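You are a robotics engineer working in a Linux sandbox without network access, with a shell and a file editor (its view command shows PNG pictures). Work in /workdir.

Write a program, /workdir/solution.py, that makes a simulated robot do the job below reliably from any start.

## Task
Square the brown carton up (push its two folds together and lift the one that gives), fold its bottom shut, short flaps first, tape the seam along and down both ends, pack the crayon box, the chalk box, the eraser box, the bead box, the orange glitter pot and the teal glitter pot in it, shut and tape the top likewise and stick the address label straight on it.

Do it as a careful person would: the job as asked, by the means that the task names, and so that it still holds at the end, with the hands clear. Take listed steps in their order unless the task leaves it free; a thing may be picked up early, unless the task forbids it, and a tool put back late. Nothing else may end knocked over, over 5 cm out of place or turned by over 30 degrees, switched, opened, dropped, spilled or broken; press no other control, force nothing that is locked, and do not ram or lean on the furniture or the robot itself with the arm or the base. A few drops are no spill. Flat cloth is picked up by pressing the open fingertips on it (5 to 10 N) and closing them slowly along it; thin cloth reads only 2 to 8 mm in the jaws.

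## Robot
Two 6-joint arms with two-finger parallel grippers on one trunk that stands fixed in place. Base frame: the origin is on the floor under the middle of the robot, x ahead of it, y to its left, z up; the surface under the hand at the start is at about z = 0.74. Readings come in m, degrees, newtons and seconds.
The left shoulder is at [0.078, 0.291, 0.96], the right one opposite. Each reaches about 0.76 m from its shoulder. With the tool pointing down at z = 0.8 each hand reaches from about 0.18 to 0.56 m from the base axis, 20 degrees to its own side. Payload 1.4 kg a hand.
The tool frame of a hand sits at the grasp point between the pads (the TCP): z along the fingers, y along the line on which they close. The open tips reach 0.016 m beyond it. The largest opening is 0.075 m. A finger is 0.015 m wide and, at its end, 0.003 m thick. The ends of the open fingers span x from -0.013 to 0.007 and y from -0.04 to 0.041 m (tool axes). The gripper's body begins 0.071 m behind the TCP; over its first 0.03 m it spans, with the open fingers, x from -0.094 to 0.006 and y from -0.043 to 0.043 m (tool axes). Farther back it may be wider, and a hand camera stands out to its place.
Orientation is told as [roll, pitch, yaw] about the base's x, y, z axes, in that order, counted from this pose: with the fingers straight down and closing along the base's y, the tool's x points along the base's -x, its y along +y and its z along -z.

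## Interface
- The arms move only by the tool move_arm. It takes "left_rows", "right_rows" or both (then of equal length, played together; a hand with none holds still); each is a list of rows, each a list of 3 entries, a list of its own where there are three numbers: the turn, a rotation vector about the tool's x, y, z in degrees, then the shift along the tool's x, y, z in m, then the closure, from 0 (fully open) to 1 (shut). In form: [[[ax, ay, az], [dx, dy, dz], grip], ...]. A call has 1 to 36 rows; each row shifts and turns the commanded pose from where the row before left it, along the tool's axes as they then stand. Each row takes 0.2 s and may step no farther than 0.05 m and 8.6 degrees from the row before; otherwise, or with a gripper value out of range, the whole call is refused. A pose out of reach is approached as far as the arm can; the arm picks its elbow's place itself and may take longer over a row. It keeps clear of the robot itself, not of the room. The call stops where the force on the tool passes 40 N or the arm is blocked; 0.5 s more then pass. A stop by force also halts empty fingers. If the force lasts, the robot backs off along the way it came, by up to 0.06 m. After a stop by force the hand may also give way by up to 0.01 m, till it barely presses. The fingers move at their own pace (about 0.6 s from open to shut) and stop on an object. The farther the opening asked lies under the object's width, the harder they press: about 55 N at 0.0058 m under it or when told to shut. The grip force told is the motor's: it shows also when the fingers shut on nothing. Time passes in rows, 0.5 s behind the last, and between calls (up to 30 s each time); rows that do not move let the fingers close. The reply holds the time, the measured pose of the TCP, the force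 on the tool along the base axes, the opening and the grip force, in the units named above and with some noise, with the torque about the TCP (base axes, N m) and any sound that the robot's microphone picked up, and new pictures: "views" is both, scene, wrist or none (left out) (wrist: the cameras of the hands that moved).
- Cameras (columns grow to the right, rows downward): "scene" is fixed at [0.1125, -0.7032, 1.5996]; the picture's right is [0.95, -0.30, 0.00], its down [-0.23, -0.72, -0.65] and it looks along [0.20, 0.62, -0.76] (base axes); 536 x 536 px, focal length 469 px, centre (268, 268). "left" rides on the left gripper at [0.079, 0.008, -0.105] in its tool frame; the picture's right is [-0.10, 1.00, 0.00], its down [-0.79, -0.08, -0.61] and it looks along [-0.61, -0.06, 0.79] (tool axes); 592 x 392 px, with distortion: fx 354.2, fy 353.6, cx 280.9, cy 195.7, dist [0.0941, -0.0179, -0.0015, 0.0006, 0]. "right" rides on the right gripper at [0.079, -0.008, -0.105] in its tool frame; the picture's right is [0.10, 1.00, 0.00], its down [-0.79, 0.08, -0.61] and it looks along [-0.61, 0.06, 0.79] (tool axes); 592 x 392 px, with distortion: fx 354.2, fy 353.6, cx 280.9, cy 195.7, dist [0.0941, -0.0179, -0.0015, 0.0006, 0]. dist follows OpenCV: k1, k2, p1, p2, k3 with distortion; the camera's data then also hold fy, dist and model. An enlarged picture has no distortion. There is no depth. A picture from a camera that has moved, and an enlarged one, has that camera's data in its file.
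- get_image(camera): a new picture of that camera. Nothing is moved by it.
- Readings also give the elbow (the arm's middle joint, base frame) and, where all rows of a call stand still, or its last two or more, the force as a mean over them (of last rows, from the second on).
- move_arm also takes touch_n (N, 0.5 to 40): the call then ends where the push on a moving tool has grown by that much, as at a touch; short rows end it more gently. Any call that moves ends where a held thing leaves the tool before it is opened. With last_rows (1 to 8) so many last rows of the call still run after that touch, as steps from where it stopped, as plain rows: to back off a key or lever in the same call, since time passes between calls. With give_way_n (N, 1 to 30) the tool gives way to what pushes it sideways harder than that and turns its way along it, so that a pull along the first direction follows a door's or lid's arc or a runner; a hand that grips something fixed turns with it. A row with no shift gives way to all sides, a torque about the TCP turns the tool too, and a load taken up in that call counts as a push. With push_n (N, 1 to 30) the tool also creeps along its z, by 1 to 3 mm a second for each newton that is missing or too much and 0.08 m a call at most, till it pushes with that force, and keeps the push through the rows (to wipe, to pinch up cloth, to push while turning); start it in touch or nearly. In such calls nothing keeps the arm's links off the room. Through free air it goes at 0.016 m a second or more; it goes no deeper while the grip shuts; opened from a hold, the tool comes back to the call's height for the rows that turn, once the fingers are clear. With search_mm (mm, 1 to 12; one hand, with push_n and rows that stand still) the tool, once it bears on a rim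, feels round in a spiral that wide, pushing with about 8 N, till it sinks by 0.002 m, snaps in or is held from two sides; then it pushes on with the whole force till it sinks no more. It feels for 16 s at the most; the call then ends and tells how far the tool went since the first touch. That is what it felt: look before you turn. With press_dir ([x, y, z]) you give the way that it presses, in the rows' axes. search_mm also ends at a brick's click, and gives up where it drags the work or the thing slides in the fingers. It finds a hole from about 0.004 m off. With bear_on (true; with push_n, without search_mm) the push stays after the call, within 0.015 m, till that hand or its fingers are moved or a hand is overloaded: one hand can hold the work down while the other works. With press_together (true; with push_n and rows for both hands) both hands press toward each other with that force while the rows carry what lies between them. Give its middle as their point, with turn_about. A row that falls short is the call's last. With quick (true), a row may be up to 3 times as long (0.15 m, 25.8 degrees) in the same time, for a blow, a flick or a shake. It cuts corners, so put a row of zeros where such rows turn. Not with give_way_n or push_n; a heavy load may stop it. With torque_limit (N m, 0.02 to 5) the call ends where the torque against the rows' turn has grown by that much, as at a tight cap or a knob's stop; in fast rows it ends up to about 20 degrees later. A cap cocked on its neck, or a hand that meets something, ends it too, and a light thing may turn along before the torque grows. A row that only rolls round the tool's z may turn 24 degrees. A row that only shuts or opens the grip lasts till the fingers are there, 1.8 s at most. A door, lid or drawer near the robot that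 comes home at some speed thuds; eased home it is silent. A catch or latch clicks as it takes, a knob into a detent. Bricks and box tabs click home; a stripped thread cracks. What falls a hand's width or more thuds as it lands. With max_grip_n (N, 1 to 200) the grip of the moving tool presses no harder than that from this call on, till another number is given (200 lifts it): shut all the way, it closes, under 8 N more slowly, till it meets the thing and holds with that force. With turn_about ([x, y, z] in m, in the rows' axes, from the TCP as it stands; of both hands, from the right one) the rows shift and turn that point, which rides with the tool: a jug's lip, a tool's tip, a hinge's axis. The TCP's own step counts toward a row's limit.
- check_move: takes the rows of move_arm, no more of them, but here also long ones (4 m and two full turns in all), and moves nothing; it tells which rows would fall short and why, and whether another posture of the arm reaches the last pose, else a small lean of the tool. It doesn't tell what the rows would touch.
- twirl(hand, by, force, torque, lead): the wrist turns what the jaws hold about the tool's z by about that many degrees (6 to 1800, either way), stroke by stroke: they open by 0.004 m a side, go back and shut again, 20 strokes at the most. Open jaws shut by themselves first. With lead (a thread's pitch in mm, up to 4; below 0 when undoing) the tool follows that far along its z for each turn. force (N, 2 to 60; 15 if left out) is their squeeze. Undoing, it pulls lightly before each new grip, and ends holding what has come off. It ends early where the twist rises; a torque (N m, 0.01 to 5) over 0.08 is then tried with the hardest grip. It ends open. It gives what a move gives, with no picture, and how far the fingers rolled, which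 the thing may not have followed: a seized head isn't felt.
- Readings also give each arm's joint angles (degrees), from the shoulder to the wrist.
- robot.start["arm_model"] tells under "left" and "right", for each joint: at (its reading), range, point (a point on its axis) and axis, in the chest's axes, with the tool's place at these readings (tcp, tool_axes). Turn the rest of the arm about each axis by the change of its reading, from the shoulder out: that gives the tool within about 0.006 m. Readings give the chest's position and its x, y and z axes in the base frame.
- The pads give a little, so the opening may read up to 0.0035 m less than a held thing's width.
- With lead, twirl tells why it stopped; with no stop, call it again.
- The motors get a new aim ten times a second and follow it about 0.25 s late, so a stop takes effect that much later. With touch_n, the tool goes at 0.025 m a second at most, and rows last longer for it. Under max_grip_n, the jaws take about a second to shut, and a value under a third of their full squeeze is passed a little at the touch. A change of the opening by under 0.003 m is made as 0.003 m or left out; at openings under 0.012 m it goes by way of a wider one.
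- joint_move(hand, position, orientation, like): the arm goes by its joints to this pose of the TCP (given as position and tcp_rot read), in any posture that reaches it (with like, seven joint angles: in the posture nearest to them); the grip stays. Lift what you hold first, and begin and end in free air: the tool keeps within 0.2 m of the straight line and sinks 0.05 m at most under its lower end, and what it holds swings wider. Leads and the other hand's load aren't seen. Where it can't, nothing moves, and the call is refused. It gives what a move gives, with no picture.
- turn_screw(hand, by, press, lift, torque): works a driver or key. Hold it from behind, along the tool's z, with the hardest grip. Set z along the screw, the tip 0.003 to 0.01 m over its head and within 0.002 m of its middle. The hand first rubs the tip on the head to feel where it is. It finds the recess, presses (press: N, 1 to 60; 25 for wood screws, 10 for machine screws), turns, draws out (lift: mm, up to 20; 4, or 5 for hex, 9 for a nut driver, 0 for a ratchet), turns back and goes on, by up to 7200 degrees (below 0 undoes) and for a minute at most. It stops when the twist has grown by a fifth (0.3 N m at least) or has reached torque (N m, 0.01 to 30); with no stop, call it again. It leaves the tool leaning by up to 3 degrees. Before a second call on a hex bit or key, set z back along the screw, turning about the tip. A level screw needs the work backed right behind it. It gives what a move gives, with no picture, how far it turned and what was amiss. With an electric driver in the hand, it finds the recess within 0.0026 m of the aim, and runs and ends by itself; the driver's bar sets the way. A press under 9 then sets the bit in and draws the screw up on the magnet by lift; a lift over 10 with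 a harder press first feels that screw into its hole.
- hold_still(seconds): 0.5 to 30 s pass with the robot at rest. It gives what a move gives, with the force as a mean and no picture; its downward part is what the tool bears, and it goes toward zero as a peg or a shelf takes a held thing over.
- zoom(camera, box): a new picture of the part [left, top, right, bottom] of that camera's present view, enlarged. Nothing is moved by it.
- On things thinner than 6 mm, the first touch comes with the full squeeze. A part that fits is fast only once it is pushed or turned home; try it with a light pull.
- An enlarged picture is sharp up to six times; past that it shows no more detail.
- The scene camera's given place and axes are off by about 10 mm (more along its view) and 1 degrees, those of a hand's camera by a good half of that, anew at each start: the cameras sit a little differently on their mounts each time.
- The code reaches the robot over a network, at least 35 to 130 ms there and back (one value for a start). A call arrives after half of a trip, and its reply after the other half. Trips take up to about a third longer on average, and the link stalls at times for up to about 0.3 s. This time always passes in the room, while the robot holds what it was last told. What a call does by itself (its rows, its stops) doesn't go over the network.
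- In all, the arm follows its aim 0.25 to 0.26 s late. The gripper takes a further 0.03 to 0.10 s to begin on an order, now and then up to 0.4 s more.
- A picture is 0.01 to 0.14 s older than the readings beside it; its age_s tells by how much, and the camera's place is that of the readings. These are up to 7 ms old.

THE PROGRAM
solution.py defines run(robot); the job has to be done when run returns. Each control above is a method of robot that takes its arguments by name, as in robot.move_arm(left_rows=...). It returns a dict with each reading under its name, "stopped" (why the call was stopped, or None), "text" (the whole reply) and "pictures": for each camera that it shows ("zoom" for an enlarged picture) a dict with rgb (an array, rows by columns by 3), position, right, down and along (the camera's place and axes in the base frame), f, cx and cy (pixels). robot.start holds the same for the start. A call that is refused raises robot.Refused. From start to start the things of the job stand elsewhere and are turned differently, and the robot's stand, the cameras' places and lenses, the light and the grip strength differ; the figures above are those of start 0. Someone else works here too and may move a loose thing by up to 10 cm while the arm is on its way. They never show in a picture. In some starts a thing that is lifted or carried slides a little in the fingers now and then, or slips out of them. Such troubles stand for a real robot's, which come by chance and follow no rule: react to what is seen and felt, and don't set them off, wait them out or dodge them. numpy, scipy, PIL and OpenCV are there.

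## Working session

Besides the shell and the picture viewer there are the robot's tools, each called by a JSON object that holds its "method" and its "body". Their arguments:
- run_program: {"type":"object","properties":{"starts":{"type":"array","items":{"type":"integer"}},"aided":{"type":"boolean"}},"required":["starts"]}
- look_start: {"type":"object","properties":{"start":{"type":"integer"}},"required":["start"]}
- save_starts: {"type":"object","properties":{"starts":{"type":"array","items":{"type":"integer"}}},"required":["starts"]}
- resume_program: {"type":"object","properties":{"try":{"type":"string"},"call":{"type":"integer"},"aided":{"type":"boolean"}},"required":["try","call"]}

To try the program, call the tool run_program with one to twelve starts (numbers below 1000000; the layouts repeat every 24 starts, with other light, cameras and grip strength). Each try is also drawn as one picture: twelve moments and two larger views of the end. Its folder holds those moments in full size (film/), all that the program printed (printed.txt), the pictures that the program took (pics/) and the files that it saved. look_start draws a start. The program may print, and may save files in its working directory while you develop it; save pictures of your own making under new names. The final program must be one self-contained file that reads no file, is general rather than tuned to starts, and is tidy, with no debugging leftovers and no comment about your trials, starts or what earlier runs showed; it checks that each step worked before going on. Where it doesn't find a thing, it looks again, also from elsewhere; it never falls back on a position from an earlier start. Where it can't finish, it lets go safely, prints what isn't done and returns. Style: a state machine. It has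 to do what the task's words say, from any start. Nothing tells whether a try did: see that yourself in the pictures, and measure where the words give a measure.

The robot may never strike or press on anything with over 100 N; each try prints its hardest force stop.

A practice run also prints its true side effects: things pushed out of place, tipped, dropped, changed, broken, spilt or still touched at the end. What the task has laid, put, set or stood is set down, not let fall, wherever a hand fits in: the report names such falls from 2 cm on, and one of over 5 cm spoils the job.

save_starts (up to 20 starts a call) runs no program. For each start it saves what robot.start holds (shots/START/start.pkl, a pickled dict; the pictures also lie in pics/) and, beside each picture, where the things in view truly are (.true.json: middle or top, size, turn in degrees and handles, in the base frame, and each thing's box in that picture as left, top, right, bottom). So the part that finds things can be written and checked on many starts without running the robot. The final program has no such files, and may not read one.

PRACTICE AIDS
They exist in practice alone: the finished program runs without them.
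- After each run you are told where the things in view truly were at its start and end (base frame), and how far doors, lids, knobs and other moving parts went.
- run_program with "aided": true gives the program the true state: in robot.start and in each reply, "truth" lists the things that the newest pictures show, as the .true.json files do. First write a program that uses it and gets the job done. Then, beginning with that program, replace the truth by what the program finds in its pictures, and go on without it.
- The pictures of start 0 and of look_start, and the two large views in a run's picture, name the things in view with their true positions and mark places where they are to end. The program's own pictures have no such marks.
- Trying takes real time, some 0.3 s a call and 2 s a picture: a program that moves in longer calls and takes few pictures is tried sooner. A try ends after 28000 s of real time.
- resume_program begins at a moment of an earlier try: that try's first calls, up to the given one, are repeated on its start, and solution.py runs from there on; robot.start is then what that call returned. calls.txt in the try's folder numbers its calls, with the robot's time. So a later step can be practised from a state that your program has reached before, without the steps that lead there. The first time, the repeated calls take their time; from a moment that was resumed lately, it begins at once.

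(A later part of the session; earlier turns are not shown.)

View /workdir/tmp/m.png

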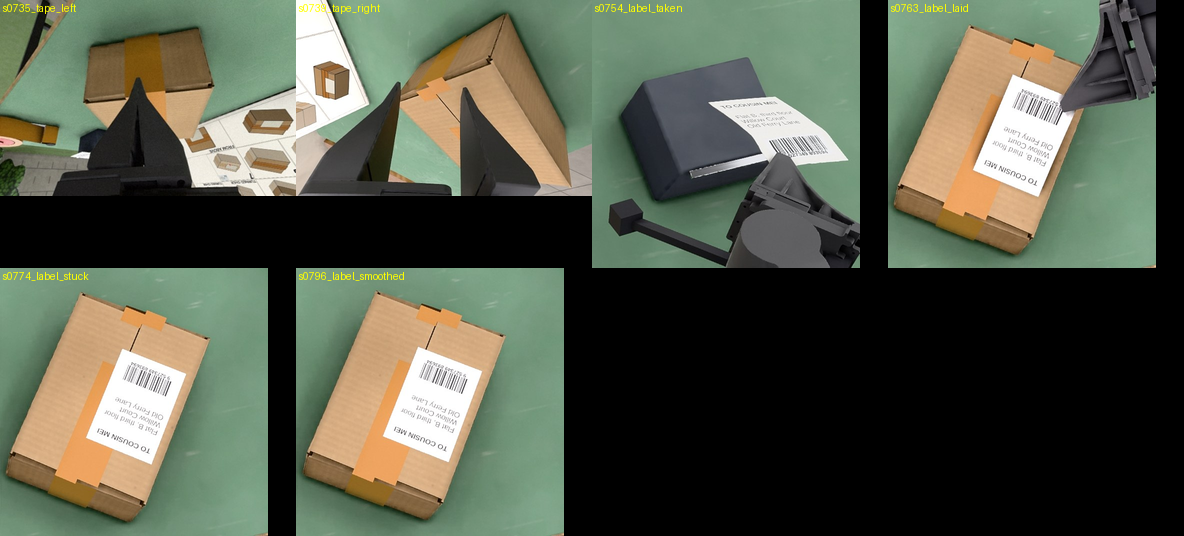

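```bash
cd /workdir
cat dev/dry.py
```

```text
"""kinematic dry run: python3 dev/dry.py [-v] layouts..."""
import sys,time,traceback
from off import *
import lib
VERB='-v' in sys.argv
LINES=[]
def _log(*a):
    LINES.append(' '.join(map(str,a)))
    if VERB: print(*a)
lib.log=_log
for n in ('seen','tape_views','inside_view','label_view'): setattr(lib,n,lambda *a,**k: None)
LAY=pickle.load(open('/workdir/tmp/layouts.pkl','rb'))
class Refused(Exception): pass
FakeRobot.Refused=Refused; FakeRobot.calls=0
W={}
def play(self,paths,**o):
    job=W['job']; n=max(len(p) for p in paths.values()); W['t']+=.2*n+.6
    for h,path in paths.items():
        a=self.arms[h]; q=np.array([r[0] for r in path])
        skip=W.get('target'); things={k:v for k,v in self.things.items() if k not in('carton',skip) and not(k=='gun' and h=='right')}
        if 'gun' in self.things and h=='left': things['gun']=self.things['gun']
        m,r=a.balls(q)
        for k,t in things.items():
            d=(distance_to(t,m)-r).min()
            if d<.004 and not(k=='feeder' and job.state=='label' and d>-.004): W['hits'].setdefault((job.state,h,k),[]).append(d)
        rj=room_in_joints(q).min()
        if rj<1: W['hits'].setdefault((job.state,h,'joints'),[]).append(rj/1000)
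        d=min((distance_to(b,m[:,4:])-np.minimum(r[4:],.022)).min() for b in (STAND,MAST))
        if d<-.003: W['hits'].setdefault((job.state,h,'stand'),[]).append(d)
        was=a.grip; a.q=a.aim=q[-1]; a.grip=path[-1][1]; a.force=path[-1][2]
        a.width=max(WIDEST*(1-a.grip),W['width'][h])
        if was==1 and a.grip<1: W['width'][h]=0
    g=self.clearance('left',self.left.q[None],[],self.right.q)[0]
    if g<-.003: W['hits'].setdefault((job.state,'both','arms'),[]).append(g)
    return True
Body.play=play; Body.wait=lambda s,t: None; Body.picture=lambda s,*a,**k: None; Body.look=lambda s,*a,**k: None; Body.overview=lambda s: None
def wrapf(name,pre):
    f=getattr(lib,name)
    def g(*a,**k): pre(*a,**k); return f(*a,**k)
    setattr(lib,name,g)
wrapf('take_gun',lambda *a: W['width'].update(right=.021))
def prepick(body,name,place,grip): W['width']['left']=section(GOODS[name],grip._replace(skew=0)); W['target']=name
wrapf('pick',prepick)
lib.dbg=lib.arms=lambda *a,**k: None
_pinch=StandingUp.pinch; StandingUp.pinch=lambda s: (_pinch(s),True)[1]
def seek(self,*names):
    self.body.park(*self.body.idle); self.table=W['table']
    for n in names:
        self.note(n,self.places.get(n) or W['places'][n])
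    return []
Eyes.seek=seek; Eyes.confirm=lambda s,n,h: True
def flat(self,guess=None):
    f=guess or W['flat']; self.body.things['carton']=moved(FLAT,f); return f
Eyes.flat=flat
def carton(self,guess,**d):
    self.body.things['carton']=guess; self.body.unblock(panel_corners(guess).reshape(-1,3)); return guess
Eyes.carton=carton
def cal(self):
    for h in HANDS:
        P=calibration_poses(self.body,h,self.flat,11)
        if len(P)<11: _log('!! calibration poses',h,len(P))
    return 'survey'
Job.calibrate=cal
def dry(n,until=None):
    pl,tb,fl=LAY[n]; pl={k:Pose(*v) for k,v in pl.items()}
    if n==19: pl['gun']=level(.42,-.24,TABLE,0)
    if n==23: pl['gun']=level(.47,-.19,TABLE,0)
    if n==16: pl['bead box']=level(.4,.4,TABLE,20)
    job=Job(FakeRobot(n)); del LINES[:]
    W.update(job=job,places=pl,table=tb,flat=Pose(*fl),t=0,hits={},width=dict(left=0,right=0),target=None)
    t0=time.time(); seq=[]; err=''
    try:
        while job.state and job.state!=until:
            _log('==',job.state); seq.append(job.state); t1=time.time(); job.step()
            if time.time()-t1>12: _log('!! slow',seq[-1],round(time.time()-t1))
    except Exception as e: err=traceback.format_exc()[-400:] if not isinstance(e,Trouble) else str(e)
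    c=Counter(seq)
    print('L%d sim %.0fs cpu %.0fs'%(n,W['t'],time.time()-t0),{k:v for k,v in c.items() if k in('make_room','place_flat','pack','return_gun')},err)
    for l in LINES:
        if l.startswith(('TROUBLE','!!','  gun rest','  work','  slide','  squaring')): print('     ',l[:170])
    for k,v in W['hits'].items(): print('      HIT',k,round(1000*min(v)))
    return job
if __name__=='__main__':
    for a in sys.argv[1:]:
        if a!='-v': dry(int(a))
```

```bash
cd /workdir; python3 - <<'E'
exec(open('dev/ed.py').read())
between('g3_tape','    def begin(self):','    def finish','''    def begin(self):
        """Up the far wall, over its edge and on until the roller holds both flaps.

        The soft arm springs ahead as the roller clears the edge, so the roller first goes back to the edge."""
        wall = -END - ROLLER_RADIUS
        self.body.approach("right", self.pose(wall - .03, -LEG, -15), None, 0)
        self.body.move(right=self.pose(wall - .014, -LEG, -15), speed=.05)
        self.body.settle("right")
        self.trim[2] = .008
        self.roll(wall, -LEG, -15, 3)
        wall = self.roller[0]
        for z in (-LEG, -.031, -.022, *np.arange(-.016, .02, .003)):
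            self.roll(wall, z, -15, 5 if z < -.012 else 3.5)
            if z > -.02 and self.roller[0] > wall + .009:
                break
        self.trim[::2] = 0
        self.roll(max(self.roller[0], wall + .02), ROLLER_RADIUS, -10, 0, -3)
        self.trim[0] = 0
        for x in (wall + .024, -.075, -.05, -.02):
            self.roll(x, ROLLER_RADIUS, 25 + 250 * x, 0, -6)

''')
sub('g6_label','for x in (.048, -.062)]','for x in (.048, -.08)]')
sub('g7_see','''def is_sure(fit''','''def tape_on_end(camera, carton, end):
    points = vec(*[(end * END, y, HINGE_HEIGHT[LEFT] - z) for y in np.linspace(-.012, .012, 5) for z in (.012, .017, .022)])
    return tape_on(camera, carton.pose @ points, carton.pose.R[:, 1])


def is_sure(fit''')
sub('g7_see','''    def posture(self, guess):''','''    def tape_missing(self, carton):
        """Whether the seam or an end wall is seen to lack tape."""
        body = self.body
        parts = [tape_on_lid(body.look(carton.pose.p + .04 * Z, .15), carton)]
        for hand, end in zip(HANDS, (-1, 1)):
            camera = body.view(hand, carton.pose @ vec(end * END, 0, .025), .24, carton.pose.R @ vec(end, 0, .5)); keep(camera, "tape_" + hand); dump(camera, "tape_" + hand, carton=carton)
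            parts.append(tape_on_end(camera, carton, end))
            body.park(hand)
        log("  tape seen", np.round(parts, 2))
        return (np.array(parts) < (.92, .4, .4)).any()

    def in_carton(self, name, carton):
        """Whether the left hand's camera, from over the carton, shows one of the goods in it."""
        good, camera = GOODS[name], self.body.picture("left"); keep(camera, "in_" + name)
        colours, seen = camera.colours(carton.pose @ grid((-.1, -.07), (.1, .07), .003, FLOOR + good.goes_to[2] + good.size[2])); log("   in carton", (COLOURS[name](colours) & seen).sum(), seen.mean().round(2))
        return (COLOURS[name](colours) & seen).sum() > 8

    def label(self, place, slope=0.0):
        """The label near its place on the lid, sloping down to it by this much; None if it is not there."""
        sheet = brick((-LABEL[0], -LABEL[1] / 2, 0), (0, LABEL[1] / 2, 0), Pose(LABEL[0] / 2 * X, rot(Y, slope)))
        cameras = [self.body.look(place.p, .15)]
        fit = locate(cameras, Look([(tint(is_white, -.6), [sheet])], (0, 180)), place, .012); seen("label", fit, cameras, place)
        return fit.found if fit.own > .5 and fit.seen > .3 else None

    def posture(self, guess):''')
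sub('d_body','''        self.travel(hand, self.lookout(hand, target, distance, side))''','''        self.travel(hand, self.lookout(hand, target, distance, side), 0)''')
between('h_job','    def check_tape(self):','    def turn(self):','''    def check_tape(self):
        carton = self.see_carton(bend=(0, 0, 15, 15))
        if min(carton.upper) < 78:
            raise Trouble("the tape does not hold the flaps")
        carton = self.carton = carton._replace(upper=SHUT)
        if self.eyes.tape_missing(carton):
            return "centre"
        end = self.end
        self.done(SHUT_END[end])
        return "turn" if end == "bottom" else "label"

''')
sub('h_job','''        return "lean" if self.carton.upper[FAR] < 10 else "fold"''','''        if self.carton.upper == SHUT:
            return "tape"
        return "lean" if self.carton.upper[FAR] < 10 else "fold"''')
sub('h_job','''        self.carton = body.things["carton"] = carton._replace(pose=way[count - 1])
        self.see_carton()''','''        self.carton = body.things["carton"] = carton._replace(pose=way[count - 1])
        self.see_carton(bend=(6 * (carton.upper != SHUT),) * 4)''')
sub('h_job','"lean": "review", "pack": "centre"}','"check_tape": "review", "lean": "review", "pack": "centre"}')
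sub('h_job','''        self.done(PACK[name])
        self.see_carton(spread=.006, turn=3); inside_view(self)''','''        if self.eyes.in_carton(name, self.carton) or self.eyes.seek(name):
            self.done(PACK[name])
        self.see_carton(spread=.006, turn=3); inside_view(self)''')
sub('g5_pack','''    release(body, way[0]); dbg("let go")''','''    if body.left.width < .012:
        raise Trouble(f"the {name} has slipped")
    release(body, way[0]); dbg("let go")''')
between('h_job','        labelling.take()','        return "return_gun"\n\n    def return_gun','''        labelling.take(); label_view(self, labelling, "taken")
        labelling.bring(); label_view(self, labelling, "laid")
        for _ in range(3):
            laid = eyes.label(labelling.place, LAYING[2])
            if laid is None:
                raise Trouble("the label is not in the hand")
            if near(laid, labelling.place, .02, 8):
                break
            labelling.correct(laid)
        labelling.stick()
        labelling.smooth()
        body.park(*HANDS); label_view(self, labelling, "smoothed")
        stuck = eyes.label(labelling.place)
        if stuck and near(stuck, labelling.place, .03, 10):
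            self.done(LABEL_ON)
''')
between('h_job','    def step(self):','    def let_go','''    def step(self):
        self.visits[self.state] += 1
        if self.visits[self.state] > self.TRIES.get(self.state, 5):
            print(f"{self.state}: giving up")
            self.state = "return_gun" if GUN_BACK in self.todo and self.state != "return_gun" else None
            return
        try:
            self.state = getattr(self, self.state)()
        except Exception as trouble:
            print(f"{self.state}: {trouble}"); log("TROUBLE", self.state, trouble, "" if isinstance(trouble, Trouble) else traceback.format_exc())
            self.state = self.AFTER_TROUBLE.get(self.state, self.state)
            self.recover()

    def recover(self):
        for _ in range(3):
            try:
                return self.let_go()
            except Exception as trouble:
                print(f"letting go: {trouble}"); log("TROUBLE", "let_go", trouble, "" if isinstance(trouble, Trouble) else traceback.format_exc())

''')
open('src/h_job.py','a').write('''

def run(robot):
    job = Job(robot)
    while job.state:
        job.step()
    print("Not done: " + "; ".join(job.todo) if job.todo else "The carton is packed, taped and labelled.")
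''')
sub('dev/devlib.py','''    T, note = true_place(name); e = \'\'''','''    if name == 'label':
        for c in cameras: keep(c, 'label_fit', [] if F is None else [brick((*-LABEL / 2, 0), (*LABEL / 2, 0), F)]); dump(c, 'label_fit', place=guess, found=F)
        return log('   #%d label' % SPY.calls, *(() if F is None else (ints(1000 * guess.local(F.p)), round(wrap(F.yaw - guess.yaw), 1))), q)
    T, note = true_place(name); e = \'\'''')
E
cat src/*.py > tmp/lib.py
cat > dev/t52.py <<'E'
from data import *
src=open('/workdir/dev/devlib.py').read()
exec(src[src.index('def unpack_state'):src.index('def begin')])
for f in sorted(glob.glob('/workdir/runs/1[01]*_start14/d*tape_[tlr]*.pkl')):
    c,d=load(f); C=unpack_state(d['carton']); k=f.split('tape_')[-1][0]
    print(f[-32:], tape_on_lid(c,C) if k=='t' else tape_on_end(c,C,-1 if k=='l' else 1))
for f in sorted(glob.glob('/workdir/runs/117_start14/d*label_*.pkl')):
    c,d=load(f); P=unpack_state(d['place'])
    e=object.__new__(Eyes); e.body=type('B',(),dict(look=lambda s,*a: c))()
    lib.seen=lambda n,fit,cams,g: print(f[-24:], fit.found and (ints(1000*g.local(fit.found.p)), round(wrap(fit.found.yaw-g.yaw),1)), np.round(fit[1:],2))
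    e.label(P, 28 if 'laid' in f else 0)
E
cd dev; python3 t52.py
```

```text
s/104_start14/d0277_tape_top.pkl 1.0
/104_start14/d0280_tape_left.pkl 0.75
104_start14/d0284_tape_right.pkl 1.0
s/117_start14/d0732_tape_top.pkl 0.725
/117_start14/d0735_tape_left.pkl 0.9
117_start14/d0739_tape_right.pkl 1.0
14/d0754_label_taken.pkl ('(-10,-47,0)', 30.2) [0.67 1.13 0.87]
t14/d0763_label_laid.pkl ('(2,0,0)', 0.6) [0.95 1.53 0.98]
14/d0774_label_stuck.pkl ('(0,1,0)', 0.6) [0.97 1.56 1.  ]
d0796_label_smoothed.pkl ('(-2,1,0)', 1.1) [0.97 1.55 1.  ]
```

```bash
cd /workdir; ls; wc -l src/*.py; cat dev/b.sh; cat dev/y1.py; cat dev/l.sh
```

```text
__pycache__
dev
old
pics
runs
shots
solution.py
src
start0
tmp
   159 src/a_head.py
   225 src/b_arm.py
   155 src/c_cam.py
   415 src/d_body.py
   172 src/e_flat.py
    71 src/f_carton.py
   182 src/g1_square.py
   218 src/g2_flaps.py
   158 src/g3_tape.py
    32 src/g4_turn.py
   174 src/g5_pack.py
   140 src/g6_label.py
   409 src/g7_see.py
   445 src/h_job.py
  2955 total
#!/bin/bash
# usage: dev/b.sh experiment.py [checkpoint.pkl] ; builds solution.py with the dev harness
cd /workdir; cat src/*.py > tmp/lib.py; cat src/*.py dev/devlib.py "$1" > solution.py
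if [ -n "$2" ]; then echo "RESUME = '$(base64 -w0 $2)'" >> solution.py; echo "resume: $2"; fi
python3 -m py_compile solution.py
def experiment(job, body):
    drive(job, (), 1)
#!/bin/bash
# show log of newest run and montage of its snapshots: dev/l.sh cols scale [glob...]
cd /workdir; d=$(dev/last.sh); cd $d; echo $d; python3 /workdir/dev/short.py log.txt
c=${1:-3}; s=${2:-0.7}; shift; shift
if [ $# -gt 0 ]; then f=$(for g in "$@"; do ls s*$g*.jpg; done); else f=$(ls s*.jpg); fi
rm -f /workdir/tmp/m.png; [ -n "$f" ] && python3 /workdir/dev/mont.py /workdir/tmp/m.png $c $s $f
```

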